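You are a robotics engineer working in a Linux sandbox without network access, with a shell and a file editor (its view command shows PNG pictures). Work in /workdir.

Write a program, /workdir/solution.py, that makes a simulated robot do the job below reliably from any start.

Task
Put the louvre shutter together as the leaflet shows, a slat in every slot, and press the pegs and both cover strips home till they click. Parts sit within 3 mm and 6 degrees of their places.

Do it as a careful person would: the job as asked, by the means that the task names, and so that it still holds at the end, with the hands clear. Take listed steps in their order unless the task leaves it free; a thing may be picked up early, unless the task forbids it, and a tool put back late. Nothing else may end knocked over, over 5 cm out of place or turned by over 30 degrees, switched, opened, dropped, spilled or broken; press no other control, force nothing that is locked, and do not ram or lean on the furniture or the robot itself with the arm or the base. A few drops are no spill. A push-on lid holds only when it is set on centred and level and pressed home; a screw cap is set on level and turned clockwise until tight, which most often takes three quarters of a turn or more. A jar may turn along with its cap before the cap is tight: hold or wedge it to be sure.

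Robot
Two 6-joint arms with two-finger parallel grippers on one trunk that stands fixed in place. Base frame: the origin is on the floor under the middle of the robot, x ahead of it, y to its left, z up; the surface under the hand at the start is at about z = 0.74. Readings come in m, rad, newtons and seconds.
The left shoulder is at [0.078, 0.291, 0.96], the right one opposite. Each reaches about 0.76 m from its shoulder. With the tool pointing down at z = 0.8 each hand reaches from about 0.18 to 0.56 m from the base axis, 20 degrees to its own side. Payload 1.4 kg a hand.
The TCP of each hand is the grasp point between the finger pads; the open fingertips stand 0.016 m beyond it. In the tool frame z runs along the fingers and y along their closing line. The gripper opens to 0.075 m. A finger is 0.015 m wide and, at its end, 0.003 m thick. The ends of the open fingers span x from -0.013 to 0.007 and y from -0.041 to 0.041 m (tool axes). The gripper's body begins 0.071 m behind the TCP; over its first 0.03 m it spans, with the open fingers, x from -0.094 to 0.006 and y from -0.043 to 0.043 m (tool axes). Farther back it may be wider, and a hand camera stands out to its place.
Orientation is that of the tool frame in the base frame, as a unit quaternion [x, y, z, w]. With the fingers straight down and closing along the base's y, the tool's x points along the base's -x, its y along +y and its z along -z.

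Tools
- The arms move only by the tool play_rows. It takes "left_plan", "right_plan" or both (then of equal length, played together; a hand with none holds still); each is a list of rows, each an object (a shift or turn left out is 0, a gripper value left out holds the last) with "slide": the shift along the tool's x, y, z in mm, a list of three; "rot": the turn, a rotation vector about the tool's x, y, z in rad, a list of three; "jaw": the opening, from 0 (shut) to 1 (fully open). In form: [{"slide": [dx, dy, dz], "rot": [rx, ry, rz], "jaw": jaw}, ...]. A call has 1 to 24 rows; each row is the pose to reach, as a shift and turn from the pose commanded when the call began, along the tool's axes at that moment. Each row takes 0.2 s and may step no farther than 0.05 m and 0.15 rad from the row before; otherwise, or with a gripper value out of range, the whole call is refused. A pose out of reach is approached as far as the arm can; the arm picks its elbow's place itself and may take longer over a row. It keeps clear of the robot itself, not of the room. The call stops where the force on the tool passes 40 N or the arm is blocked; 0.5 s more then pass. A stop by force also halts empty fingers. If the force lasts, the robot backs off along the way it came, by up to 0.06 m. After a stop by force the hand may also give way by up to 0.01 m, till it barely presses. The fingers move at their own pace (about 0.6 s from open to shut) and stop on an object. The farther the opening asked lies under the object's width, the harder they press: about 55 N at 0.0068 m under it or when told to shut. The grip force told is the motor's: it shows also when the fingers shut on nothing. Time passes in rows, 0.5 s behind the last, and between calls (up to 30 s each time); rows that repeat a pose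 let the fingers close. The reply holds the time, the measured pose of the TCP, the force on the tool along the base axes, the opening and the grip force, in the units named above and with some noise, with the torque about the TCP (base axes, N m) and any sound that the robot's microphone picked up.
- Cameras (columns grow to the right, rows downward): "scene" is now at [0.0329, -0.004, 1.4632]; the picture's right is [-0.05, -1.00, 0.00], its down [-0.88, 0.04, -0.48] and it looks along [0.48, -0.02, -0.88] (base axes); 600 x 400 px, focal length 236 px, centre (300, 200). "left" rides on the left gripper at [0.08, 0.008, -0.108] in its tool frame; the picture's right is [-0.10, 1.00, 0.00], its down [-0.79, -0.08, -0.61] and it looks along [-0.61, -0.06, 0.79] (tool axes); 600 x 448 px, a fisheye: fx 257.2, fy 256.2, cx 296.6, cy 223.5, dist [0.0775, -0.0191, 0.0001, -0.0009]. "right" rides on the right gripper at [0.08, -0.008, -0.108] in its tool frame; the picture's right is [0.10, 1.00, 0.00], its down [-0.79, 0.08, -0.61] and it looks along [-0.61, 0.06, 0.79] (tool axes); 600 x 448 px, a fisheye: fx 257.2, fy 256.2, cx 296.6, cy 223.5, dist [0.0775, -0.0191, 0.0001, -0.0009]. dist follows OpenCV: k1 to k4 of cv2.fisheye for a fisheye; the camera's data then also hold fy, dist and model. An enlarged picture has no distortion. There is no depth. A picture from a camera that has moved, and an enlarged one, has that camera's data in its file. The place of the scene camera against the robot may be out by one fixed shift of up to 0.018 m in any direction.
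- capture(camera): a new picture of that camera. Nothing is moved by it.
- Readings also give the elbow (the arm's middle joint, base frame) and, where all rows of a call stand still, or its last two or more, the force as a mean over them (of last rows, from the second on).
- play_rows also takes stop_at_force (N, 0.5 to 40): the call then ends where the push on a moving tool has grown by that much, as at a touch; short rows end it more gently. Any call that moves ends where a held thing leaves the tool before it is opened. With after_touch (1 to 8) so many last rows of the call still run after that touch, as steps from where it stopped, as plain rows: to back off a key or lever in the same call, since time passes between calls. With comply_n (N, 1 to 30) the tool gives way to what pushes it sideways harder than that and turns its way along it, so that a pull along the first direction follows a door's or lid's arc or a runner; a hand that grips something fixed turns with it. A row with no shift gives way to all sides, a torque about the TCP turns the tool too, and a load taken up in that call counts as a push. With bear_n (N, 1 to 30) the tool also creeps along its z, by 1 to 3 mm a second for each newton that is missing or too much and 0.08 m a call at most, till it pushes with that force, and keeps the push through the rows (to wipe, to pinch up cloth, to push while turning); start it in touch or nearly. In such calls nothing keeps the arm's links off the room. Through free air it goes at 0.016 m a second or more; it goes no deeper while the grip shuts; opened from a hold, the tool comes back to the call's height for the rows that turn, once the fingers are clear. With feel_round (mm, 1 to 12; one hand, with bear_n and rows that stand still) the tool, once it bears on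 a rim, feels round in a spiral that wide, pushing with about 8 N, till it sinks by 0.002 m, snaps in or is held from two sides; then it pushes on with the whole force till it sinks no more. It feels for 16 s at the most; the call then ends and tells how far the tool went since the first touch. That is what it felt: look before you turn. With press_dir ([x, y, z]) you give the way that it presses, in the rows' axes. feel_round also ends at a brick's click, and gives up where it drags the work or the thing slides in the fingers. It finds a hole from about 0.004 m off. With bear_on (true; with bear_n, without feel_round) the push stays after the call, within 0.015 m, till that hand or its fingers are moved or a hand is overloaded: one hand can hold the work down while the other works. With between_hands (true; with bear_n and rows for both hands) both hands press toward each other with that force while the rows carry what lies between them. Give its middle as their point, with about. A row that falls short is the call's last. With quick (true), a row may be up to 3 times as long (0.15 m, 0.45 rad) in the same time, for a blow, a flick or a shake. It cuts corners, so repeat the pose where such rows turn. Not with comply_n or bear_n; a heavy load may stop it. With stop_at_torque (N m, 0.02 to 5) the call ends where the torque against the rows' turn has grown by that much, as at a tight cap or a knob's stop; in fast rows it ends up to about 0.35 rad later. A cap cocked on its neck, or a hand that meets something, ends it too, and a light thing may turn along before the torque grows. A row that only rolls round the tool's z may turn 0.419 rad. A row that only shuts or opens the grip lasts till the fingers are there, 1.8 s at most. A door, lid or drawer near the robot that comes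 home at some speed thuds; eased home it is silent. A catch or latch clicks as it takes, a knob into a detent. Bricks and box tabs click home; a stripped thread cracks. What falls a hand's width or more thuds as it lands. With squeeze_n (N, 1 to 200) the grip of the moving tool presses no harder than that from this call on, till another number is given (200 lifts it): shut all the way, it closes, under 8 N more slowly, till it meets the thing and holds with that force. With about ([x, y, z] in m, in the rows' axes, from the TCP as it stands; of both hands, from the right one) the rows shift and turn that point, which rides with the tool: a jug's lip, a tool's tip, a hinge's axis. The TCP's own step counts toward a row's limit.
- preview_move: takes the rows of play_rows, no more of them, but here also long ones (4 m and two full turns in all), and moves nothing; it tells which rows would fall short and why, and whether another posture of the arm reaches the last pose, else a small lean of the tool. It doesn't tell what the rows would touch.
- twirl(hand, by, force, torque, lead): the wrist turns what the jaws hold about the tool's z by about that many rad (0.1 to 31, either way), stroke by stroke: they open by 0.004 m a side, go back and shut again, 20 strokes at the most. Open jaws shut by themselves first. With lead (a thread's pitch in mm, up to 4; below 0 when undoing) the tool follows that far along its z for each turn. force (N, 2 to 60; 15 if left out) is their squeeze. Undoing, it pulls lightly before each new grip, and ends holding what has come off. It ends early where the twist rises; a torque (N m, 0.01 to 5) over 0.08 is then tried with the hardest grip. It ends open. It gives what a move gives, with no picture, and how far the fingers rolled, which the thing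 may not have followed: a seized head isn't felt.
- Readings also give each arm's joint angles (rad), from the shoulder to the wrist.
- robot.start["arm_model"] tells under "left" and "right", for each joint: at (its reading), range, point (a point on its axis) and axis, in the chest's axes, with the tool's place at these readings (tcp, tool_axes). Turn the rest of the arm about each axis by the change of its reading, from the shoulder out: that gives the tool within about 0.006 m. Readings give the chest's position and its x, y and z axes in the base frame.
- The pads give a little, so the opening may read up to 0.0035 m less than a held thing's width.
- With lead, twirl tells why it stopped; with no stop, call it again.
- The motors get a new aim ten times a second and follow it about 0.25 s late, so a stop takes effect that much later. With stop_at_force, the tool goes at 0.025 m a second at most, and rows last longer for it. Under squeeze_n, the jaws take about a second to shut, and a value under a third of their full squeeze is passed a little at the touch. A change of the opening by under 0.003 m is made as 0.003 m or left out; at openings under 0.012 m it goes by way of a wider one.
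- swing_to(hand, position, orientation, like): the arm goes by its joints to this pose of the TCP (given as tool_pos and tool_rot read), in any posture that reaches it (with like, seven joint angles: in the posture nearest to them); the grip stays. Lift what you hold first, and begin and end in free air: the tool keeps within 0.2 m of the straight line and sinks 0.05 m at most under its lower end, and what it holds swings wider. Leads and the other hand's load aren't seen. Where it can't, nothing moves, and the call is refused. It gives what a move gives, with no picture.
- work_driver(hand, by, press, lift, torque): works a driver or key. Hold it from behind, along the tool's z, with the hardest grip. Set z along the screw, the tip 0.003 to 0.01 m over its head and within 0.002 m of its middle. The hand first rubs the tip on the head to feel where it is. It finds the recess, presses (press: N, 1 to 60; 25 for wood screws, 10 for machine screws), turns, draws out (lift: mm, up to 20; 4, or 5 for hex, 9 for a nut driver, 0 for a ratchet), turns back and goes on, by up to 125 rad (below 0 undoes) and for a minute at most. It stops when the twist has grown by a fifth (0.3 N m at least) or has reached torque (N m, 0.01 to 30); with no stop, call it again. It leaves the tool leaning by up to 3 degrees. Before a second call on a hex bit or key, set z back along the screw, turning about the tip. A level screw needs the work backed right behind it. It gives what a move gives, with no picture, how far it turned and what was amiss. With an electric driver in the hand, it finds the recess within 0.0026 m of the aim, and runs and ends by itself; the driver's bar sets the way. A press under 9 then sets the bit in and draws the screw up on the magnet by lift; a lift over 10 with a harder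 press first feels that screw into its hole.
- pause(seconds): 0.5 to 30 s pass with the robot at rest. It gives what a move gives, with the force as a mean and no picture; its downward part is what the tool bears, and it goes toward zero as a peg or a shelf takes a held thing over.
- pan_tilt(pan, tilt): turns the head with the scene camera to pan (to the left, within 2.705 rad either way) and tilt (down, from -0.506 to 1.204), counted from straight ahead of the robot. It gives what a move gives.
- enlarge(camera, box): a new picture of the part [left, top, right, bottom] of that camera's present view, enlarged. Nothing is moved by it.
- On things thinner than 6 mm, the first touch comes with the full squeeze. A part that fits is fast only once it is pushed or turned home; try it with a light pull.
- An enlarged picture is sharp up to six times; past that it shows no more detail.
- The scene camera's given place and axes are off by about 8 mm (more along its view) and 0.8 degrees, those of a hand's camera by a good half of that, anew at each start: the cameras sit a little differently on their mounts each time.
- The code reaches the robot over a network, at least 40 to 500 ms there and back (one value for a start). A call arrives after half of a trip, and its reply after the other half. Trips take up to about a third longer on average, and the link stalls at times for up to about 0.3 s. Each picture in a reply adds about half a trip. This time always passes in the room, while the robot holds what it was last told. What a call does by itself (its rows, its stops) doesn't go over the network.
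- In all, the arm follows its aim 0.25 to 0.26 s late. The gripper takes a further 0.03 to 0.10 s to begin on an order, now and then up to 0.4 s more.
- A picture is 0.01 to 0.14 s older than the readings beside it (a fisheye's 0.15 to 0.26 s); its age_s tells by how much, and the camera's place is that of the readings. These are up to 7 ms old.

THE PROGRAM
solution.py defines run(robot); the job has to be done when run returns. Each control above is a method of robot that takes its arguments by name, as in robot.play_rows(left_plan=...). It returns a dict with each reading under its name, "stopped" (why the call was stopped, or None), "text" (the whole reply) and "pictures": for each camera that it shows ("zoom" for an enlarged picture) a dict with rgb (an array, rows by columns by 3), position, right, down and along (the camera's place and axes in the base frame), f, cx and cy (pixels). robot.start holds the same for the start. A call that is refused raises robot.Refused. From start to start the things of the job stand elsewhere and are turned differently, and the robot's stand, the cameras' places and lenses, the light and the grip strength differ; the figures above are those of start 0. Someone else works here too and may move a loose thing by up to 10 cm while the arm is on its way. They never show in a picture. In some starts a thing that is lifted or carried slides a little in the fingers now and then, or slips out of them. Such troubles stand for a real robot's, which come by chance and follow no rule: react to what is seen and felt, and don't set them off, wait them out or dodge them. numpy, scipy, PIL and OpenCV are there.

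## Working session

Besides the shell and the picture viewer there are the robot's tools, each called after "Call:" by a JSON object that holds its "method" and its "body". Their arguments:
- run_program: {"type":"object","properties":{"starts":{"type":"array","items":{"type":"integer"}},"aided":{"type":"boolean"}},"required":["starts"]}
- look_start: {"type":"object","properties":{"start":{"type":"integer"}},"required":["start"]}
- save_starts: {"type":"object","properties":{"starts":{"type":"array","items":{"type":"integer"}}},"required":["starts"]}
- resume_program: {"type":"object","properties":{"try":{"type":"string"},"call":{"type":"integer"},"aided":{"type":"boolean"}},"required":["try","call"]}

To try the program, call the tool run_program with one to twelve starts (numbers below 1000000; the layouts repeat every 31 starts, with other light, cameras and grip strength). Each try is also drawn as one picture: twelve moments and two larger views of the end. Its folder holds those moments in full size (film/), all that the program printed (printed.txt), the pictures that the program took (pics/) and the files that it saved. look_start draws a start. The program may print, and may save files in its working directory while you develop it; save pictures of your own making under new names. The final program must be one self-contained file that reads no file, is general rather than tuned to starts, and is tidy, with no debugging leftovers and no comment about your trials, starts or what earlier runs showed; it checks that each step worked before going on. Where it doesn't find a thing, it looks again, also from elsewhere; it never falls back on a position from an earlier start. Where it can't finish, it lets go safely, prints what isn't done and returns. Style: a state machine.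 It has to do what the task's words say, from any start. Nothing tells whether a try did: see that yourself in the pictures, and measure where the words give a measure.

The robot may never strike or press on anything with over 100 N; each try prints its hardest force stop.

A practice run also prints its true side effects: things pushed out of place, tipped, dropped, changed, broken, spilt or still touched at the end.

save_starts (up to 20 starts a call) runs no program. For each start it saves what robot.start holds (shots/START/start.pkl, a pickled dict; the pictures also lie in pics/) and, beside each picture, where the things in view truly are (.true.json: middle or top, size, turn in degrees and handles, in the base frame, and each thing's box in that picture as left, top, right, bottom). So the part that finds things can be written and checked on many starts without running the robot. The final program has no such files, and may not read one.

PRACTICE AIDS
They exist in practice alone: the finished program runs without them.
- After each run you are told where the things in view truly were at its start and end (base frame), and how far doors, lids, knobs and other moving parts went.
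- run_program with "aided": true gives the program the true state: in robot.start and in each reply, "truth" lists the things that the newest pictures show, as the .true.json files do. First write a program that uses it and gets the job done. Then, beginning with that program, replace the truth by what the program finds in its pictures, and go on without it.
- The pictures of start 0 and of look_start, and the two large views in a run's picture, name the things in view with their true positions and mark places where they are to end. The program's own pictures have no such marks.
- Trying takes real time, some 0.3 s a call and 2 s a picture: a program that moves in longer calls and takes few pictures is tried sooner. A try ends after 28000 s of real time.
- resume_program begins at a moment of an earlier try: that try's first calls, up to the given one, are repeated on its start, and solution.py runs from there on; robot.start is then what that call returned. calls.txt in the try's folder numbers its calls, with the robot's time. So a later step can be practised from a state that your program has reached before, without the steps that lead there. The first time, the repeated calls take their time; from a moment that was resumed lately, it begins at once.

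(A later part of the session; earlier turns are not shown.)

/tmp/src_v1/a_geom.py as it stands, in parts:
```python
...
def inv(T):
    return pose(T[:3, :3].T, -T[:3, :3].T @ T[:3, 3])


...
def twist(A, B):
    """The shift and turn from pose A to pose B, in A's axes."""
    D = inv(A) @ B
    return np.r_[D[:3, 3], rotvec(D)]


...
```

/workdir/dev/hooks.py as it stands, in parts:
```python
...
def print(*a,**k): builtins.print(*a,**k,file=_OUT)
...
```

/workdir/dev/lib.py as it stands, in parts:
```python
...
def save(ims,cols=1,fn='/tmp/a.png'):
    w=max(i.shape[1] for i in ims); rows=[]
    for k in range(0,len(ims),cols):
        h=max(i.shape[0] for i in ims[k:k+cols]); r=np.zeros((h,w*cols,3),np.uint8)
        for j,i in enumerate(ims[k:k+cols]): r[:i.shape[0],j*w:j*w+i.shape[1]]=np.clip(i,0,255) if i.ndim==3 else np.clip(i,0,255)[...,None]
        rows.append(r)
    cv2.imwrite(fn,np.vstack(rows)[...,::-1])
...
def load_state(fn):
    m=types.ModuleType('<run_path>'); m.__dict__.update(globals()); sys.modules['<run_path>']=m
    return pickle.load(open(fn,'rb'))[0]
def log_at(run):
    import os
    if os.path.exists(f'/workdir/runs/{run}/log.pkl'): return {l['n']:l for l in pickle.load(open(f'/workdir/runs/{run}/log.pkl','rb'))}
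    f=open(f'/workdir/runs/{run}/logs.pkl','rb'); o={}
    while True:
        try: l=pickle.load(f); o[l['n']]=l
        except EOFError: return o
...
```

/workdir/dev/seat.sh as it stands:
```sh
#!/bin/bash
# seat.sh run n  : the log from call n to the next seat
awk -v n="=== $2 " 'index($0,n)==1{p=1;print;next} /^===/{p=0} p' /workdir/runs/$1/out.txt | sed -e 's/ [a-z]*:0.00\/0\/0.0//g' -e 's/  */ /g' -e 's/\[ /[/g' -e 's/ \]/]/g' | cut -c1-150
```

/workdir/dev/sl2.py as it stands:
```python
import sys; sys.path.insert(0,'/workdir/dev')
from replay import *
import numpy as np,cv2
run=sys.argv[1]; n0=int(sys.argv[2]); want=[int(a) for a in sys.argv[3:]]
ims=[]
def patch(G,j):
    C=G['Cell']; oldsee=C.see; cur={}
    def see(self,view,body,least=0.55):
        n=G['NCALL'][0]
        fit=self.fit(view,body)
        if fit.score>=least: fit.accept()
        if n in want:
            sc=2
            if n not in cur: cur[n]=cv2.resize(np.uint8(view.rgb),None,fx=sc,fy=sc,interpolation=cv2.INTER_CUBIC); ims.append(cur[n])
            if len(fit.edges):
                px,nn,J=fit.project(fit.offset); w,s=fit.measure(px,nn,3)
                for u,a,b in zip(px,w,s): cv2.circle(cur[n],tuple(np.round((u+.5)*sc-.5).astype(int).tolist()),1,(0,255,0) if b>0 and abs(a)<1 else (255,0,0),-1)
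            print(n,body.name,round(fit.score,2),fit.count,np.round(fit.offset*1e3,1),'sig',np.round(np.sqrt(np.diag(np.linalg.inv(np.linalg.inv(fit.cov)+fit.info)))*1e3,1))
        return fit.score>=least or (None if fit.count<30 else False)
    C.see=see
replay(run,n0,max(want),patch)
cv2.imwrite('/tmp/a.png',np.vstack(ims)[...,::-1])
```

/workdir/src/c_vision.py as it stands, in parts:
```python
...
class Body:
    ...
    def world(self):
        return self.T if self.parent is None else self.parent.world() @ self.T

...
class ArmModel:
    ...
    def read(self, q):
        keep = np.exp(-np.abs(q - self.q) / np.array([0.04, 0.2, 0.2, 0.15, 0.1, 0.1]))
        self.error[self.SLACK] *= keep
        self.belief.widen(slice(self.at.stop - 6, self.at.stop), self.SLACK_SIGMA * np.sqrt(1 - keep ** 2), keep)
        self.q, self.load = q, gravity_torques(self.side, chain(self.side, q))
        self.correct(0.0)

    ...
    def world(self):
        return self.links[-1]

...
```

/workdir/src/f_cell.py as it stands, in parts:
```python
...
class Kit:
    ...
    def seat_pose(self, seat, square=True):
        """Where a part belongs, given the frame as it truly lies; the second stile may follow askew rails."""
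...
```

View /tmp/a.png

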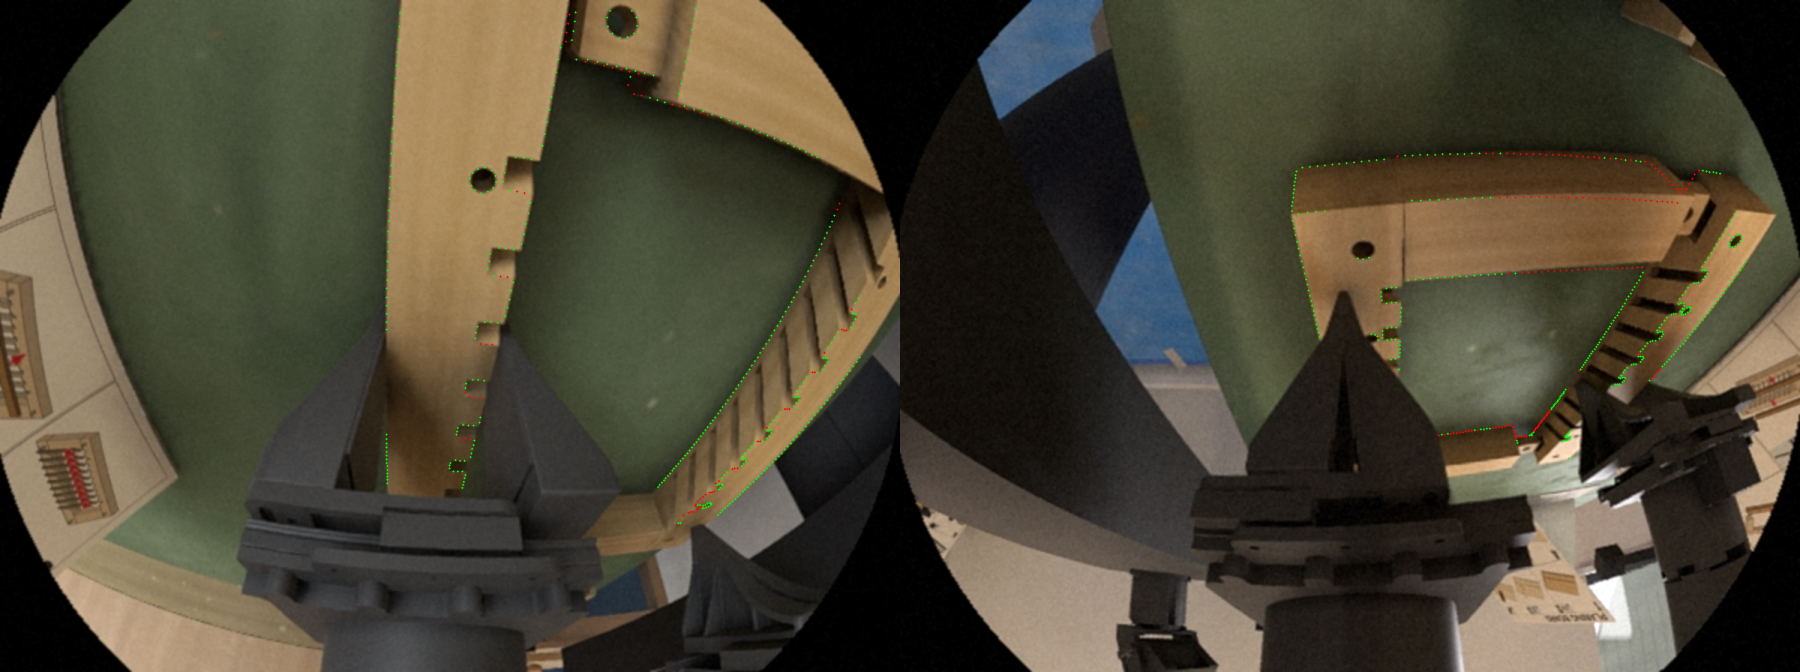

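```bash
cd /workdir; dev/seat.sh 032_start2 49 | tail -5;  dev/seat.sh 032_start2 83 | grep -v look | cut -c1-100; dev/seat.sh 032_start2 83 | tail -3; grep -h "seated rail\|squared" runs/032_*/out.txt | sed 's/  */ /g' | cut -c1-100
```

```text
74 r look rail:0.64/89/0.2 stile:0.91/388/0.4
75 l squared [4.5 2.7 -1.5 0. 0. 0.] F [7.1 1. 0.2] w 35.2
82 l look stile:0.94/266/2.8 rail:0.97/102/1.8
83 r look stile:0.91/407/0.9 rail:0.68/123/1.7
 seated rail 0.0 [-0.1 -0.9 -0.4 1. 2.6 -15.9]
=== 83 t=188.2 wall=651 seat 2 right rail True 1.3 roll 0.0 held [-20. 0. 8.] pitch -0.0
89 r at grasp [1.1 1.3 0.1 -4.4 3.7 -2.6] F [-2. 0.2 1.] w 48.3
brace 0.9 [25.2 4.5 32.]
98 l braced [0. -0.6 -1.4 -0.7 3.9 3.4] F [0.4 0.1 23.1] w 0.0
102 r ready [0.4 -1.2 0.1 -0. -0. 1.7] F [2.3 0.1 -1.] w 35.2
103 r slide 0.6 24.0 [-0.1 -1.3 -1. -1.8 -8.4 3.3] F [3.4 1.5 1.1] w 35.2
104 r slide 1.5 23.4 [0. -0.9 -2.2 0. -23.4 2.6] F [3.7 0.1 1.6] w 35.2
105 r slide 2.7 23.0 [-0.1 -0.7 -1.8 0. -12.3 -0.1] F [4.6 1.5 2.3] w 35.2
106 r slide 3.9 22.6 [-0.1 -0.6 -1.6 0. -9.5 -0.1] F [4.7 0.6 2.8] w 35.2
107 r slide 4.0 22.4 [-0.1 -0.5 -1.7 -0.4 -11.2 -0.1] F [6. 1.1 3.5] w 35.2
113 r ready [-1.4 -1.5 -0.6 -0.7 -2.5 -0.] F [1.6 0.8 0.] w 35.2
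114 r slide 0.6 25.1 [0.1 -1.7 -1.9 -2.5 -29.9 -0.2] F [2.6 0.4 1.9] w 35.2
115 r slide 1.6 23.0 [-0. -0.4 -2.1 0.1 -20.2 -0.2] F [3.7 0.2 2.1] w 35.2
116 r slide 2.3 22.9 [-0.1 -0.6 -1.8 0. -15.3 -0.1] F [3.2 0.2 2.3] w 35.2
117 r slide 3.5 22.8 [-0.1 -0.5 -1.7 -0. -10.9 -0.1] F [4.5 0.8 2.3] w 35.2
118 r slide 4.0 22.6 [-0.1 -0.6 -1.9 -0.3 -13.3 -1.9] F [6. 0.9 2.6] w 35.2
124 r ready [0.9 -2. -0.2 -0. -0. 0.5] F [1.3 -0.3 -0.7] w 35.2
125 r slide 0.6 25.0 [-0. -2. -1.5 -4.2 -20.9 2.7] F [3.5 1.2 0.6] w 35.2
126 r slide 1.6 23.7 [-0. -0.9 -1.7 0. -22. -0.2] F [3.3 0.4 0.5] w 35.2
127 r slide 2.4 23.2 [-0.1 -0.7 -1.4 0. -9.8 -0.1] F [3.4 -0.4 1.4] w 35.2
128 r slide 3.6 22.9 [-0.1 -1. -1.2 0. -7.7 0.1] F [5. 0.9 1.9] w 35.2
129 r slide 4.0 22.7 [-0.1 -0.9 -1.5 0. -10.6 -0.1] F [5. 0. 2.7] w 35.2
135 r ready [-1.6 -1.4 -0.9 -0. -7.7 1.8] F [1.6 0.5 -0.6] w 35.2
136 r slide 0.6 23.8 [0. -0.7 -1.8 -2.1 -21.7 1.9] F [3.6 1. 1.5] w 35.2
137 r slide 1.4 22.9 [-0. -0.6 -1.8 -2. -17.1 0.8] F [3.7 1.1 1.9] w 35.2
138 r slide 2.6 22.8 [-0.1 -0.5 -1.7 0. -12.8 -0.1] F [2.4 -0.3 2.6] w 35.2
139 r slide 3.8 22.6 [-0.1 -0.7 -2. 0. -11.8 -0.1] F [5.8 0.9 3.3] w 35.2
140 r slide 4.0 22.5 [-0. -0.6 -2.3 0. -14.8 -0.1] F [7. 0.7 3.2] w 35.2
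146 r ready [-1.6 -0.1 -0.9 0. -10.5 -0.1] F [1.1 0.4 -0.8] w 35.2
147 r slide 0.6 24.1 [0. -0.9 -1.7 -1.6 -23.6 0.1] F [1.9 0.4 2.2] w 35.2
148 r slide 1.5 23.0 [0. -1.1 -2.3 -1.5 -20.2 1.7] F [4.1 1.3 1.4] w 35.2
149 r slide 2.2 14.5 [0.1 -0.7 0.3 -1.1 -0. 0.2] F [1.8 -0.2 0.9] w 35.2
152 r slide 0.6 3.7 [-0.1 0.2 -0.2 -0.6 -0. -0.] F [2.3 0.9 0.4] w 35.2
153 r slide 1.0 3.4 [-0. -0.1 -1.1 -1.4 -16.3 -0.2] F [2.8 1.3 0.8] w 35.2
154 r slide 2.2 2.4 [-0.1 -0.2 -1. 0. -8.5 -0.1] F [1.9 -0.1 -0.4] w 35.2
155 r slide 2.5 2.1 [-0.1 -0.4 -0.9 0. -7.6 -0.1] F [3.2 0.8 0.2] w 35.2
156 r slide 3.7 1.7 [-0.1 -0.7 -1. 0. -6. -0.] F [3.7 1.5 0.2] w 35.2
157 r slide 4.9 -1.8 [-0.1 -1.2 -0.3 -0.1 -0. 5.3] F [5.8 0.7 0.7] w 35.2
160 r squared [5.4 -0.9 0.4 -0.1 0.3 3.1] F [3.5 0.7 1.] w 35.2
 seated rail 0.0 [-0.5 0.4 -0.5 -3.3 3.9 10.1]
167 r look stile:0.98/176/2.4 rail:0.94/117/1.0 rail:0.72/142/1.3
168 l look stile:0.93/377/0.8 rail:0.84/118/1.1 rail:0.73/73/0.7
 seated rail 0.0 [-0.5 0.4 -0.5 -3.3 3.9 10.1]
98 l squared [ 5.1 -0.2 0.8 0. 0. 0. ] F [6.5 1.9 0.8] w 35.4
 seated rail 0.0 [ -0.4 -1. -0.1 2.6 -0.7 -16.8]
134 r squared [12.4 -0.6 -0.4 -0. 30. 11. ] F [ 3.6 0. -1.4] w 35.2
 seated rail 0.0 [-0.2 1. -0.3 -4.1 1.8 19.7]
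63 l squared [ 2.9 2.3 -0.3 -1.6 0. 0.4] F [6.5 0.4 1.2] w 35.4
 seated rail 0.0 [-0.2 -0.5 -0.2 2. 1.5 -7.6]
102 r squared [ 2.9 0.2 -0.2 -0. 2.4 0. ] F [ 5.3 -0.9 1.2] w 35.4
 seated rail 0.0 [ 0.5 -0. -0.2 -3.2 1.5 -1.2]
139 r squared [-0.3 1.6 0. 0. 0. 0. ] F [9. 0.7 0.7] w 35.7
61 l squared [ 6.9 1.1 -1. -2.3 4.9 0.6] F [ 3.9 2.5 -0.5] w 35.4
 seated rail 0.0 [ -0.1 -1.4 -0.2 3.1 1.6 -21.7]
100 r squared [ 8.4 0. -0.2 -0. 14.4 1. ] F [4.4 0.4 0. ] w 35.4
 seated rail 0.0 [ 0.3 1. -0.4 -4.2 1.7 20.1]
136 r squared [ 2.1 6.8 -0.1 -0. -0.3 27.6] F [6. 0. 0.7] w 35.7
75 l squared [ 4.5 2.7 -1.5 0. 0. 0. ] F [7.1 1. 0.2] w 35.2
 seated rail 0.0 [ -0.1 -0.9 -0.4 1. 2.6 -15.9]
160 r squared [ 5.4 -0.9 0.4 -0.1 0.3 3.1] F [3.5 0.7 1. ] w 35.2
 seated rail 0.0 [-0.5 0.4 -0.5 -3.3 3.9 10.1]
512 r squared [ 0.9 1.9 0.2 -6.5 0. 2.5] F [ 6.7 1.5 -0.5] w 35.7
93 r squared [-0.8 0.6 -1.3 -0.4 -1.8 -0.7] F [0.9 0.2 2.6] w 35.2
 seated rail 0.0 [-0.2 0.2 0.1 -0.3 1.4 1.8]
128 r squared [ 2.6 -1.1 -0.6 0. 0. 0. ] F [5.9 0.2 2.2] w 35.2
 seated rail 0.0 [-0.2 -0.5 -0.1 -2.3 1.5 -1.9]
167 r squared [ 0.9 0.3 -0.6 -5.8 0. 0. ] F [ 6.4 -0.8 0.5] w 35.9
79 l squared [ 1.8 0. -0.5 -7.8 -0. 6.4] F [ 5.3 -0.4 2.8] w 35.0
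 seated rail 0.0 [-0.1 -0.5 -0.4 4.5 3.3 -4.8]
120 r squared [ 5.1 -1.4 -1.2 1.1 -0.1 4.3] F [6.7 0.8 1.7] w 35.3
 seated rail 0.0 [ 0.2 0. -0.2 -4.4 2.5 6.7]
156 r squared [ 1.3 1.2 -1.6 2.4 -0. -1.4] F [9.3 0.5 0.6] w 35.6
64 l squared [ 2. 2.5 -0.8 0. 0. 0. ] F [5.6 0.9 2.5] w 35.4
 seated rail 0.0 [-0.7 0.1 -0.1 1.1 2.1 -1.5]
103 r squared [ 5.1 -0.1 0.2 0. 3.1 0.4] F [ 6.4 2.6 -1.2] w 35.2
 seated rail 0.0 [ 0.4 -0.1 -0.2 -4.7 -0.6 2.4]
176 r squared [-1.6 -0.9 -0.1 2.3 0. -1.3] F [ 8.4 1.9 -1.4] w 35.6
61 l squared [ 0.5 -0.2 -1.2 0. 0. 0. ] F [ 5.8 -1.4 -0.4] w 35.4
 seated rail 0.0 [-0.8 -0.4 -0.2 4.8 3.4 -0.3]
96 r squared [ 5.2 -1.5 -0.5 3.2 2.8 0. ] F [ 6.2 -0.6 -0.3] w 35.4
 seated rail 0.0 [ 0. 0.5 -0.3 -3.9 1.1 10.5]
133 r squared [ 0.4 1.6 -0.5 0. 0. 0. ] F [6.8 0.2 0.4] w 35.7
```

```bash
cd /workdir; dev/seat.sh 032_start5 526; dev/seat.sh 032_start5 568 | tail -32
```

```text
=== 526 t=885.4 wall=2131 seat 17 left strip True 1.9 roll 0 held [-3. 0. 14.8] pitch -0.34
528 l look strip:0.97/159/1.3 strip:0.89/132/2.3
530 l look strip:0.94/157/0.6
531 l at grasp [3.2 -3. 0.5 5.6 2.4 -1.8] F [-0.4 0.1 0.1] w 38.0
534 l look strip:0.96/108/0.4
536 l look strip:0.86/76/1.3 stile:0.85/25/1.2 stile:0.85/210/0.8 rail:0.98/59/0.0
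538 l look strip:0.96/32/0.6 stile:0.84/67/1.3 stile:0.84/205/1.3 rail:0.96/39/0.0
538 l ready [-0.4 3.4 -2.1 -4. 0. -1.3] F [-0.5 -0.3 -0.8] w 24.8
539 l slide 0.0 6.9 [-2. -0.4 0.7 -1.8 0. -4.8] F [-0.8 0.7 1.8] w 24.8
540 l slide 1.1 2.6 [-2.1 -1.1 1.2 0. 0. 0.] F [0.1 0. 0.2] w 24.8
544 l look stile:0.97/117/0.8 stile:0.87/207/0.6 rail:0.95/38/0.1 strip:0.96/20/0.2
 seated strip 2.6 [-0. 0.1 2.7 -0. -0. 1.8]
547 r look stile:0.95/54/1.2 stile:0.95/200/0.7 rail:0.99/36/0.2
550 r tamped 16 1.7 [0.7 -0.1 -1.7 3.2 4.2 -4.5] F [0.1 0.8 18.6] w 0.0
551 r tamped 22 0.7 [1.5 1. -0.7 1.3 6.6 -3.4] F [-0.7 0.4 24.4] w 0.0
552 r tamped 28 -1.2 [2. 3. 1.2 -3.8 9.9 -2.4] F [0.7 -1.5 28.6] w 0.0
553 r tamped 34 -3.0 [2.8 3.8 3. -9.6 11.4 -2.7] F [-0.6 0.7 36.6] w 0.0
556 r look stile:0.97/50/0.3 stile:0.95/197/0.6 rail:0.99/30/0.0
 to go 2.7
559 l look stile:0.78/191/2.0 stile:0.91/227/0.2 rail:0.98/75/0.1 rail:0.97/28/0.1
562 l tamped 16 0.1 [-1.1 1.7 -0.1 -5.4 -0.8 -0.4] F [0.4 -0.5 16.4] w 0.0
563 l tamped 22 -0.8 [-0.9 0.7 0.8 -2.5 0.2 3.3] F [0.5 -0.1 22.8] w 0.0
564 l tamped 28 -4.9 [-0.6 -2.1 4.9 8.9 -0.3 2.7] F [-1.3 0.1 29.6] w 0.0
565 l tamped 34 -5.5 [-0.3 -2.3 5.5 8.1 2.3 3.] F [-1.7 0.3 35.4] w 0.0
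568 l look stile:0.76/174/0.8 stile:0.90/221/0.2 rail:0.98/76/0.1 rail:0.98/26/0.1
 to go 2.7
583 l slide 2.9 9.6 [-1.6 2. 1.7 -4.4 -0. 8.] F [-1.4 0.3 2.6] w 24.8
584 l slide 4.0 10.5 [-1.9 1.4 2.6 -7.2 -5.6 13.7] F [2.5 -2.8 4.7] w 24.8
585 l look strip:0.34/32/0.6 stile:0.95/47/0.8 stile:0.47/72/1.6 rail:0.95/40/0.5
588 l look strip:0.90/36/0.1 stile:0.96/50/0.3 stile:0.49/70/1.7 rail:0.95/44/0.5
588 l ready [1.2 3.2 -4.6 -0.6 5.8 -1.1] F [-0.1 -0.1 -0.3] w 24.8
589 l slide 0.0 8.8 [-1.1 1.3 1.2 0. 0. 0.] F [0.9 -0.4 0.8] w 24.8
590 l slide 0.9 6.5 [-1.5 0.7 0.9 -1.5 -0. 4.] F [-5.2 1.7 1.2] w 24.8
591 l slide 1.6 4.6 [-2.4 0.2 1.9 -0.6 -0. 6.1] F [1.2 -1.6 2.7] w 24.8
592 l slide 0.0 5.5 [-2.2 0.1 2.4 1.8 -1.3 5.3] F [-1.9 -0.9 0.3] w 24.8
593 l slide 1.2 5.4 [-2. -0. 2.9 2.4 -6.9 4.8] F [1.9 -1. 3.8] w 24.8
594 l slide 2.4 5.5 [-1.9 -0.2 2.9 2.9 -8. 6.9] F [1.2 -1.5 3.8] w 24.8
595 l slide 3.6 5.5 [-2. -0.1 3.1 2.7 -9.1 7.3] F [2. -2.2 6.] w 24.8
596 l slide 4.8 5.4 [-1.8 -0.3 3. 0.4 -9. 8.1] F [-1.7 -0.7 4.6] w 24.8
597 l slide 5.0 5.5 [-1.7 -0.2 3.1 -1.8 -10.6 9.5] F [1.8 -1.9 8.] w 24.8
601 l look stile:0.98/68/0.4 stile:0.46/68/2.9 rail:0.92/44/0.6 strip:0.68/28/2.9
 seated strip 5.5 [-0. -0.2 2.5 -0.2 1. 4.5]
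604 r look stile:0.94/85/1.4 stile:0.76/72/1.3 rail:0.97/115/0.0
607 r tamped 16 2.2 [-1.3 0.2 -2.2 -1.8 0.9 1.5] F [-1. -1.6 15.8] w 0.0
608 r tamped 22 0.9 [-0.2 -1. -0.9 5.3 5. 0.6] F [0.1 -0.3 24.5] w 0.0
609 r tamped 28 -3.9 [0.5 -3.2 3.9 19.6 8.5 0.2] F [-1.1 -0.7 28.7] w 0.0
610 r tamped 34 -3.8 [0.8 -3.2 3.8 10.8 7.1 -0.7] F [0. -0.4 30.5] w 0.0
613 r look stile:0.87/76/1.8 stile:0.70/64/1.0 rail:0.92/114/0.5
 to go 2.8
617 l look stile:0.80/255/1.5 stile:0.61/56/0.1 rail:0.98/26/0.3 rail:0.97/43/0.1 strip:0.99/32/1.5
620 l tamped 16 7.1 [-0.1 -0.6 -7.1 1.6 -1.1 -3.6] F [-0.9 -0.1 16.6] w 0.0
621 l tamped 22 5.2 [-0.5 -1.6 -5.2 7. -2.3 -2.1] F [-1.9 0. 23.7] w 0.0
622 l tamped 28 -0.3 [-0.7 -3.9 0.3 21.6 -4.3 -0.4] F [-1.3 -0.2 27.6] w 0.0
623 l tamped 34 -0.2 [-0.5 -3.8 0.2 14.4 -2.2 -0.7] F [-1. -0.2 28.7] w 0.0
626 l look stile:0.79/251/0.8 stile:0.54/56/0.5 rail:0.88/41/0.1 strip:0.99/28/0.1
 to go 5.1
END [1, 1, 1, 1, 1, 1, 1, 1, 1, 1, 1, 1, 1, 1, 1, 1, 1, 1, 1]
wall calls/pics [1837. 386.] cpu 166
```

```bash
cd /workdir; python3 - <<'E'
import pickle
for s in (1,5,7,19):
    C=pickle.load(open(f'runs/032_start{s}/calls.pkl','rb'))
    print(s,[ (c['n'],c['r'].get('heard')) for c in C if c['r'].get('heard')])
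    print([k for k in C[-1]['r']])
    print(open(f'runs/032_start{s}/printed.txt').read()[-600:])
E
ls runs/032_start5/pics | tail -5; ls runs/032_start5/film
```

```text
1 [(169, 'snap'), (200, 'snap'), (221, 'snap'), (244, 'snap')]
['stopped', 'text', 'time', 'left_tool_pos', 'left_tool_rot', 'left_force', 'left_mean force', 'left_ft_torque', 'left_grip_width', 'left_grip_force', 'left_joint angles', 'left_elbow', 'right_tool_pos', 'right_tool_rot', 'right_force', 'right_mean force', 'right_ft_torque', 'right_grip_width', 'right_grip_force', 'right_joint angles', 'right_elbow', "right joints allow a turn about the tool's z of", 'chest position', 'chest axes', 'head pan, tilt', 'truth']

5 [(184, 'snap'), (209, 'snap'), (233, 'snap')]
['stopped', 'text', 'time', 'left_tool_pos', 'left_tool_rot', 'left_force', 'left_mean force', 'left_ft_torque', 'left_grip_width', 'left_grip_force', 'left_joint angles', 'left_elbow', 'right_tool_pos', 'right_tool_rot', 'right_force', 'right_mean force', 'right_ft_torque', 'right_grip_width', 'right_grip_force', 'right_joint angles', 'right_elbow', "left joints allow a turn about the tool's z of", 'chest position', 'chest axes', 'head pan, tilt', 'truth']

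7 [(180, 'snap'), (205, 'snap'), (226, 'snap'), (268, 'snap')]
['stopped', 'text', 'time', 'left_tool_pos', 'left_tool_rot', 'left_force', 'left_mean force', 'left_ft_torque', 'left_grip_width', 'left_grip_force', 'left_joint angles', 'left_elbow', 'right_tool_pos', 'right_tool_rot', 'right_force', 'right_mean force', 'right_ft_torque', 'right_grip_width', 'right_grip_force', 'right_joint angles', 'right_elbow', "right joints allow a turn about the tool's z of", 'chest position', 'chest axes', 'head pan, tilt', 'stops so far', 'truth']

19 [(164, 'snap'), (187, 'snap'), (228, 'snap'), (249, 'snap')]
['stopped', 'text', 'time', 'left_tool_pos', 'left_tool_rot', 'left_force', 'left_mean force', 'left_ft_torque', 'left_grip_width', 'left_grip_force', 'left_joint angles', 'left_elbow', 'right_tool_pos', 'right_tool_rot', 'right_force', 'right_mean force', 'right_ft_torque', 'right_grip_width', 'right_grip_force', 'right_joint angles', 'right_elbow', "left joints allow a turn about the tool's z of", 'chest position', 'chest axes', 'head pan, tilt', 'stops so far', 'truth']

664_right.png
668_left.json
668_left.png
677_left.json
677_left.png
00_0s.png
01_69s.png
02_94s.png
03_142s.png
04_199s.png
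05_279s.png
06_352s.png
07_485s.png
08_671s.png
09_835s.png
10_928s.png
11_1058s.png
```

```bash
cd /workdir; python3 - <<'E'
import pickle
for s in (1,5,7,19):
    C=pickle.load(open(f'runs/032_start{s}/calls.pkl','rb')); last=None
    for c in C:
        t=[(x.get('name'),x.get('middle') or x.get('top'),x.get('turn')) for x in (c['r'].get('truth') or []) if 'strip' in x.get('name','')]
        if t and t!=last: print(s,c['n'],t); last=t
print(C[-1]['r']['truth'][:2])
E
python3 - <<'E'
exec(open('/workdir/dev/lib.py').read())
L=log_at('032_start5'); save([cv2.resize(np.uint8(L[n]['pic']['rgb']),None,fx=1.3,fy=1.3) for n in (544,547,556,559)],2)
E
```

```text
1 160 [('oak cover strip', None, None)]
5 45 [('oak cover strip', None, None), ('oak cover strip', None, None)]
5 91 [('oak cover strip', None, None)]
5 141 [('oak cover strip', None, None), ('oak cover strip', None, None)]
7 295 [('oak cover strip', None, None)]
[{'name': 'slotted stile', 'centre': [0.294, -0.09, 0.756], 'size': [0.31, 0.036, 0.032], 'yaw': 97.0, 'tilt': 0, 'foot_top_z': [0.74, 0.772]}, {'name': 'slotted stile', 'centre': [0.449, -0.07, 0.756], 'size': [0.31, 0.036, 0.032], 'yaw': 97.0, 'tilt': 0, 'foot_top_z': [0.74, 0.772]}]
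```

View /tmp/a.png

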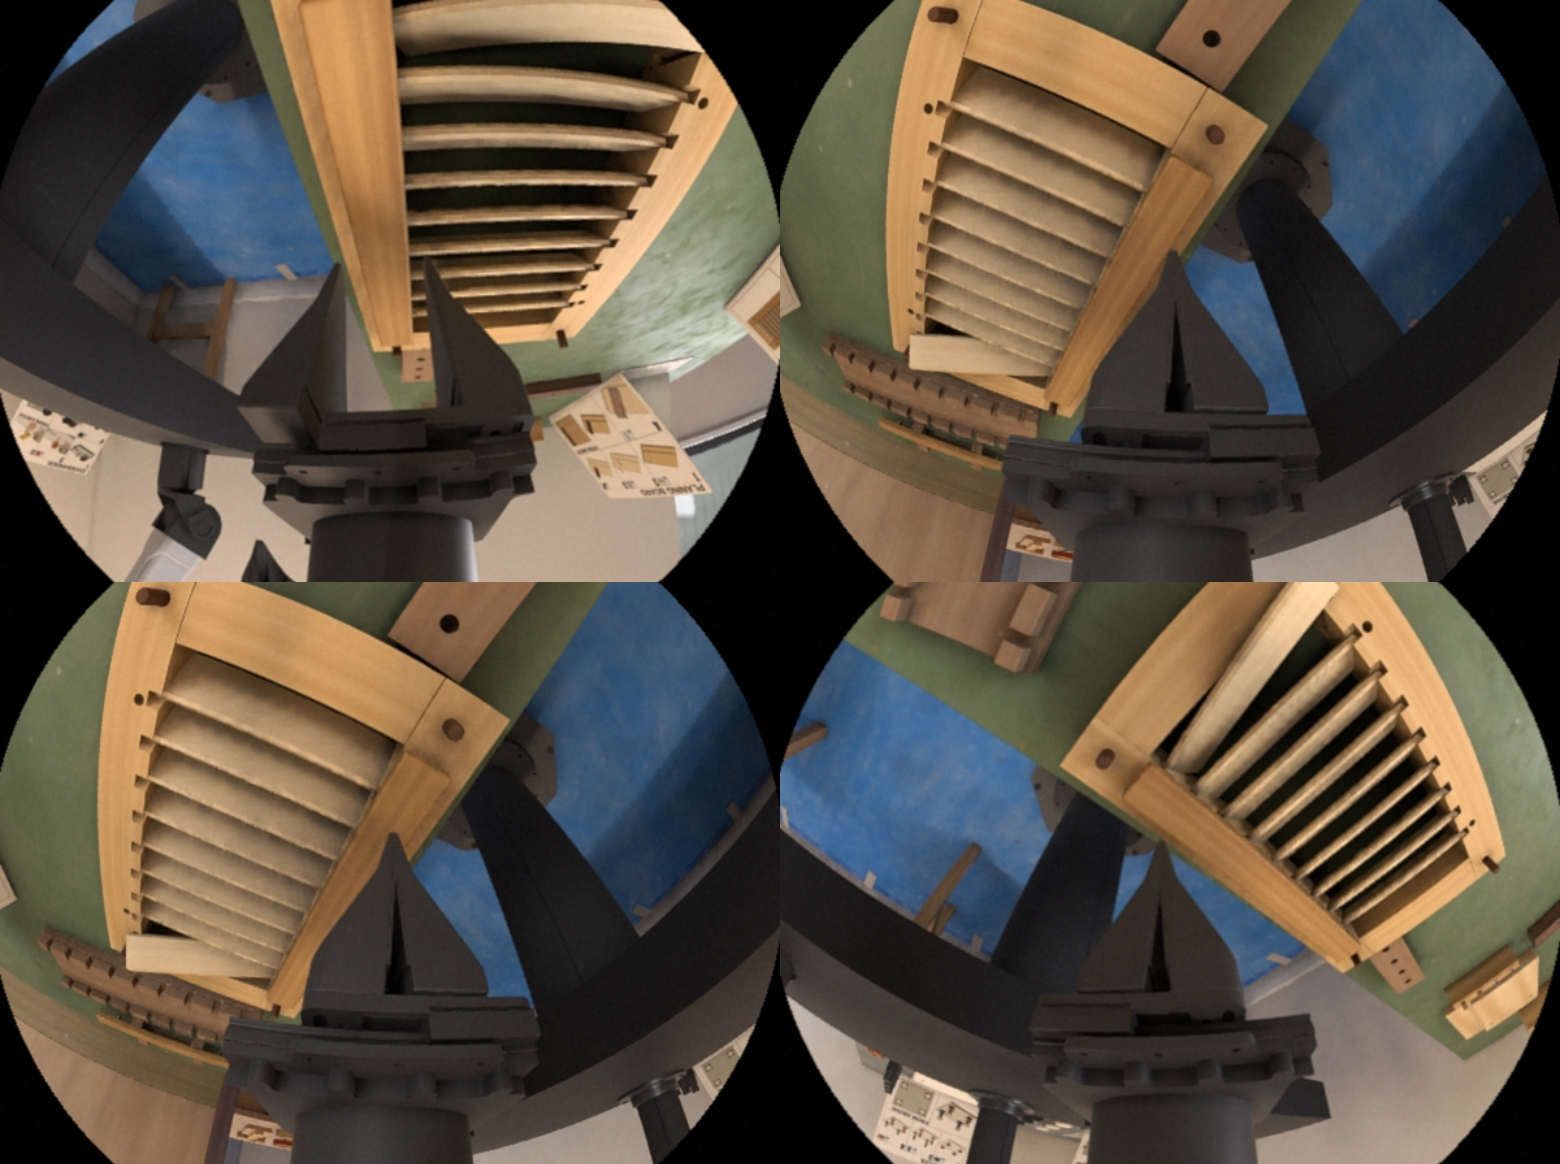

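```bash
cd /workdir; dev/seat.sh 032_start5 237 | tail -27 | cut -c1-120; dev/seat.sh 032_start4 208 | tail -12| cut -c1-120; grep -B3 -h "Setback: the slat is not\|Setback: the fingers\|Setback: the stile is not" runs/032_*/out.txt | sed -e 's/  */ /g' | cut -c1-130
```

```text
242 r look peg:0.91/49/0.6
243 r at grasp [0.1 -0.3 0.2 0.8 1.7 0.1] F [0. -1.3 0.8] w 20.5
248 r look peg:0.80/36/1.6 stile:0.72/322/2.0 stile:0.93/159/0.7 rail:0.97/106/0.1
250 r look peg:0.80/43/0.3 stile:0.85/149/0.7 stile:0.93/23/0.4 rail:0.99/71/0.1
250 r ready [1. -4.1 -2.4 0. -3.4 0.] F [0.7 0.5 0.9] w 6.6
251 r slide 0.0 28.2 [1.4 1.9 0. 0. 0. 0.] F [0.3 1.4 5.] w 6.6
252 r slide 2.1 28.2 [2.2 2. 0.1 0. 0. 0.] F [-2.3 -1.6 6.5] w 6.6
253 r slide 4.0 28.6 [0.9 1.7 0. 0. 0. 0.] F [-0.7 -0.2 6.3] w 6.6
254 r look peg:0.88/34/0.2 stile:0.82/131/0.3 stile:0.95/18/0.3 rail:0.99/72/0.2
257 r look peg:0.74/41/0.1 stile:0.79/135/0.4 stile:0.92/22/0.2 rail:0.99/74/0.1
257 r ready [1.3 -0.2 -1. -1.6 10.4 0.] F [0.2 0.3 0.2] w 6.6
258 r slide 0.0 20.4 [-0.7 -0.1 -0. 0. 0. 0.] F [0. 0.7 0.9] w 6.6
259 r slide 0.0 16.7 [0.1 -0.5 -0. -1.3 -0. -0.] F [-1.1 1. 7.9] w 6.6
260 r slide 3.0 17.1 [0.2 -0.7 -0. 0. 0. 0.] F [0.3 -0.4 5.5] w 6.6
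261 r slide 5.0 17.1 [-0.2 -0.6 -0. 0. 0. 0.] F [0.1 -0.3 7.4] w 6.6
262 r pressed 16 16.9 [1.1 -0.6 -16.9 0. 0. 0.] F [-0.5 -0.4 19.1] w 6.6
263 r pressed 22 15.4 [2. 1.3 -15.4 -0. 3.2 0.] F [1. 0.2 24.5] w 6.6
264 r pressed 28 9.0 [0.1 2.2 -9. -4. 1.9 -0.1] F [-0.4 -0.6 27.3] w 6.6
268 r look stile:0.77/119/1.2 stile:0.87/131/1.0 rail:0.96/96/0.2 peg:0.86/49/9.1
 seated peg 9.0 [0. 0.5 18. -4.3 -0.7 0.8]
270 r look stile:0.90/296/1.1 stile:0.91/164/0.9 rail:0.96/108/0.1 peg:0.83/58/0.2
273 r tamped 16 18.4 [-0.1 0.5 -18.4 -7. 3.7 -0.9] F [-2. -1.1 16.3] w 0.0
274 r tamped 22 18.2 [0.3 0.7 -18.2 -6.8 6.4 1.] F [0.2 0.3 22.8] w 0.0
275 r tamped 28 15.5 [0.6 2.5 -15.5 -16.8 2.8 -1.8] F [0. 0.2 27.7] w 0.0
276 r tamped 34 12.3 [0.6 3.8 -12.3 -20.2 4.4 -1.9] F [-1.4 -0.8 29.6] w 0.0
279 r look stile:0.48/225/0.8 stile:0.92/175/1.3 rail:0.97/106/0.1 peg:0.67/50/15.2
 to go 3.3
230 r slide 0.0 7.6 [0. 0.2 -0. 0. 0. 0.] F [-1.9 -1.1 1.2] w 6.6
231 r slide 0.3 6.6 [0. 0.6 -0. 0. 0. 0.] F [-2.3 -2.4 1.] w 6.6
232 r slide 0.8 6.3 [-0.2 0.7 0.1 0. 0. 0.] F [1. 0.3 3.9] w 6.6
233 r slide 2.0 6.3 [0. 0.8 -0. 0. 0. 0.] F [-0.9 -0.4 3.8] w 6.6
234 r slide 3.2 6.4 [-0.1 0.9 0.1 0. -0.3 0.] F [1.3 0.5 5.4] w 6.6
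235 r slide 4.4 5.5 [0.1 0.9 -0.1 0. -0.8 0.] F [-0.8 -0.3 6.6] w 6.6
236 r slide 5.0 4.7 [0.1 1.2 -0. 0. -4.2 -0.] F [-0.7 -0.9 7.3] w 6.6
[237] SOUND snap
[237] STOP stopped in row 13 (right hand): the arm was blocked; the commanded pose is now the measured one
237 r pressed 16 -0.3 [-1. 2.6 1.1 -0. -2.3 -0.] F [1.4 1.1 1.1] w 6.6
241 r look stile:0.91/171/1.4 stile:0.91/33/0.4 rail:0.86/99/0.2 peg:0.53/36/2.0
 seated peg 0.0 [0. 0. 0. 0. 0. 0.]
38 l look rail:0.85/246/6.0
40 l look rail:0.86/241/1.3
41 l at grasp [-0.6 -1.4 -5.8 4.5 -6.4 2.7] F [-0.9 1.7 0.5] w 51.9
Setback: the fingers do not get round the rail
--
51 l look rail:0.84/241/2.8
52 l at grasp [ 0.2 1.1 -2.7 -0.8 1.7 -0.4] F [-1.4 0.7 0.6] w 51.9
56 l look rail:0.91/133/5.2 stile:0.03/254/5.0
Setback: the stile is not where it was
--
 seated slat 0.0 [ 0.3 -0.9 -1.1 -9.7 7.3 -12.3]
=== 440 t=872.6 wall=2019 seat 14 left slat True 1.2 roll 0.0 held [ 0.5 0. 21. ] pitch -0.0
442 l look slat:0.55/161/0.6 slat:0.84/137/2.0 slat:0.77/161/0.5
Setback: the slat is not where it was
--
=== 644 t=1011.7 wall=2651 seat 9 left slat True 1.1 roll 0.0 held [ 0.5 0. 21. ] pitch -0.0
646 l look slat:0.78/97/0.6 slat:0.78/142/0.4 slat:0.71/158/0.1
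648 l look slat:0.52/161/0.3
Setback: the slat is not between the fingers
--
=== 702 t=1100.0 wall=2896 seat 11 left slat True 1.1 roll 0.0 held [ 0.5 0. 21. ] pitch -0.0
704 l look slat:0.91/97/0.6 slat:0.81/152/0.5 slat:0.73/161/0.7
706 l look slat:0.53/161/0.6
Setback: the slat is not between the fingers
--
21 r look stile:0.96/307/1.2
23 r look stile:0.97/290/0.6
24 r at grasp [-0.8 -5.4 -0.4 -1. 7.6 3.8] F [-0.3 0. 0.5] w 48.0
Setback: the fingers do not get round the stile
--
 seated slat 0.2 [ 0.5 -0.1 0.3 -6. -0.2 -4.5]
=== 358 t=775.5 wall=1717 seat 11 left slat True 1.2 roll 0.0 held [ 0.5 0. 21. ] pitch -0.0
360 l look slat:0.53/79/1.5 slat:0.87/161/2.4 slat:0.83/161/0.7
Setback: the slat is not where it was
--
483 l look slat:0.75/161/1.0
485 l look slat:0.79/143/0.3
486 l at grasp [ 1.2 -2.2 -4.9 8.9 1.9 -2.5] F [0.7 1.3 0. ] w 21.8
Setback: the fingers do not get round the slat
```

```bash
cd /workdir; dev/seat.sh 032_start5 128 | tail -16 | cut -c1-120; python3 - <<'E'
exec(open('/workdir/dev/lib.py').read())
L=log_at('032_start5'); save([cv2.resize(np.uint8(L[n]['pic']['rgb']),None,fx=1.3,fy=1.3) for n in (163,164,248,250)],2)
for n in (164,188,213,237,279):
    j=load_state(f'runs/032_start5/state_{n}.pkl'); A,B=j.kit.stiles
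    print(n,[np.round(twist(j.kit.seat_pose(s),s.part.world()@inv(s.turn))*1e3,1) for s in j.kit.frame_seats[1:]])
E
```

```text
143 l braced [0.6 2.1 -0. -15.4 10. 7.7] F [-1.7 -0.1 21.7] w 0.0
146 r look stile:0.79/270/0.1 stile:0.62/281/1.8 rail:0.91/76/1.3 rail:0.38/60/0.4
147 l look stile:0.86/230/3.1 stile:0.92/300/0.6 rail:0.98/79/0.1 rail:0.93/22/0.0
147 r ready [-1.6 -1.7 1.6 0. 0. 0.] F [1.4 0.5 -1.9] w 35.6
148 r slide 0.8 17.9 [-1.2 0.9 0.2 1.6 -0. 2.9] F [2.3 -0.6 1.] w 35.6
149 r look stile:0.76/242/0.1 stile:0.65/281/0.3 rail:0.82/71/1.4 rail:0.56/36/0.2
150 l look stile:0.86/228/0.8 stile:0.93/300/0.5 rail:0.95/71/0.1 rail:0.97/21/0.1
151 r slide 0.8 6.3 [-1.9 0.7 -0.2 1.7 0. 3.1] F [3.1 0.6 1.5] w 35.6
152 r slide 1.1 1.6 [-0.7 0.4 -1.1 2.4 -1.6 1.1] F [2.1 0.7 0.3] w 35.6
153 r slide 1.4 0.7 [-1.1 0.2 -1. 8.2 -1.8 -3.9] F [2.9 0.2 1.6] w 35.6
154 r look stile:0.64/190/0.1 stile:0.69/251/0.4 rail:0.96/57/0.6 rail:0.76/17/0.3
155 l look stile:0.80/203/0.8 stile:0.91/300/0.8 rail:0.92/61/0.1 rail:0.93/22/0.1
156 r squared [1.3 1.2 -1.6 2.4 -0. -1.4] F [9.3 0.5 0.6] w 35.6
163 r look stile:0.87/275/0.3 stile:0.93/242/1.3 rail:0.96/80/0.9 rail:0.79/45/0.0
164 l look stile:0.93/326/1.0 stile:0.88/233/0.6 rail:0.89/80/0.8 rail:0.93/28/0.4
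 seated stile 0.0 [0.1 -1.2 -0.3 2.4 0.9 3.5]
164 [array([ -0.4,   0.1,  -0.2, -13.3,  -5.8,  -3.8]), array([-0.5, -0.2, -0.3,  1.2, -3.4,  6.5]), array([ 0.1, -1.2, -0.3,  2.4,  0.9,  3.5])]
188 [array([-0.5, -0.1, -0.4, -6.1, -5.5, -2.3]), array([-0.5, -0.2, -0.3,  1.2, -3.7,  6.1]), array([-0.1, -1.2, -0.4,  3. ,  0.6,  2.2])]
213 [array([-0.6, -0. , -0.4, -5.7, -5.6, -2. ]), array([-0.5, -0.2, -0.3,  1.1, -3.7,  6.2]), array([-0. , -1.2, -0.4,  1.4, -0.5,  2.2])]
237 [array([-0.6, -0. , -0.3, -5.8, -5.1, -2.4]), array([-0.4, -0.2, -0.3, -0.3, -4.3,  4.6]), array([-0.1, -1. , -0.3, -0.4, -0.2,  0.7])]
279 [array([-0.5, -0.1, -0.3, -5.6, -5. , -2.1]), array([-0.4, -0.2, -0.2, -1. , -4.1,  3.9]), array([-0. , -0.9, -0.2,  1.1,  0.6,  1.7])]
```

View /tmp/a.png

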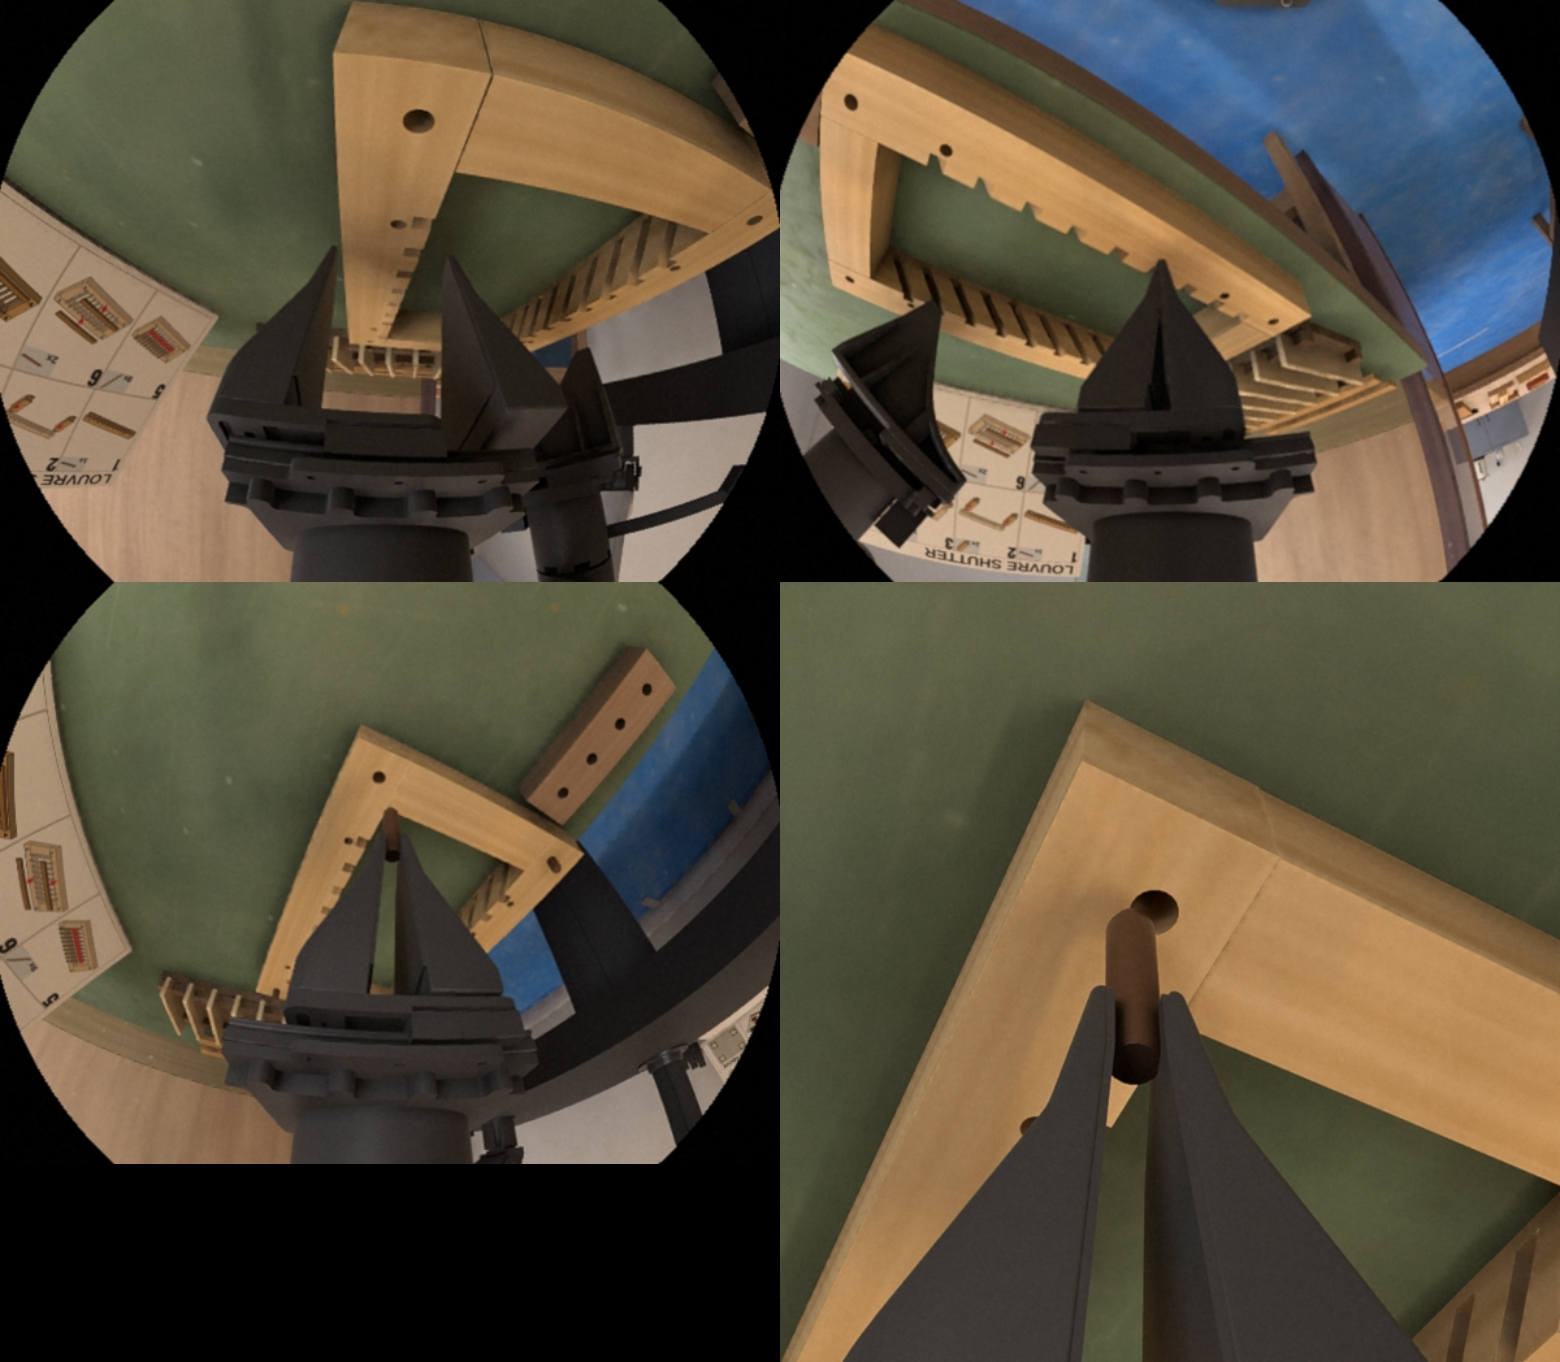

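```bash
cd /workdir; python3 dev/sl2.py 032_start19 334 336 338 343 | grep slat; python3 -c "
import cv2,numpy as np
a=cv2.imread('/tmp/a.png'); h=a.shape[0]//3
cv2.imwrite('/tmp/a.png',np.hstack([a[k*h:(k+1)*h][:700,350:850] for k in range(3)]))"
```

```text
336 slat 0.88 93 [ 0.2  0.9 -0.   3.8 -0.1  0.3] sig [0.2 0.1 0.5 3.6 2.9 1.4]
336 slat 0.74 150 [ 0.4 -0.1  0.  -0.8 -0.2 -2.1] sig [0.2 0.1 0.5 3.5 2.9 1.4]
336 slat 0.73 161 [ 0.5 -0.4  0.4 -4.8 -0.3 -1.2] sig [0.1 0.2 0.5 4.7 2.8 1.8]
338 slat 0.66 151 [-0.1  0.2  0.1  5.4  0.6  0.2] sig [0.2 0.1 0.4 2.9 2.6 1. ]
343 slat 0.76 88 [ 2.4 -0.1  0.4  8.5 -9.6 -2.1] sig [ 0.3  0.1  1.2  3.7 25.8  2.9]
```

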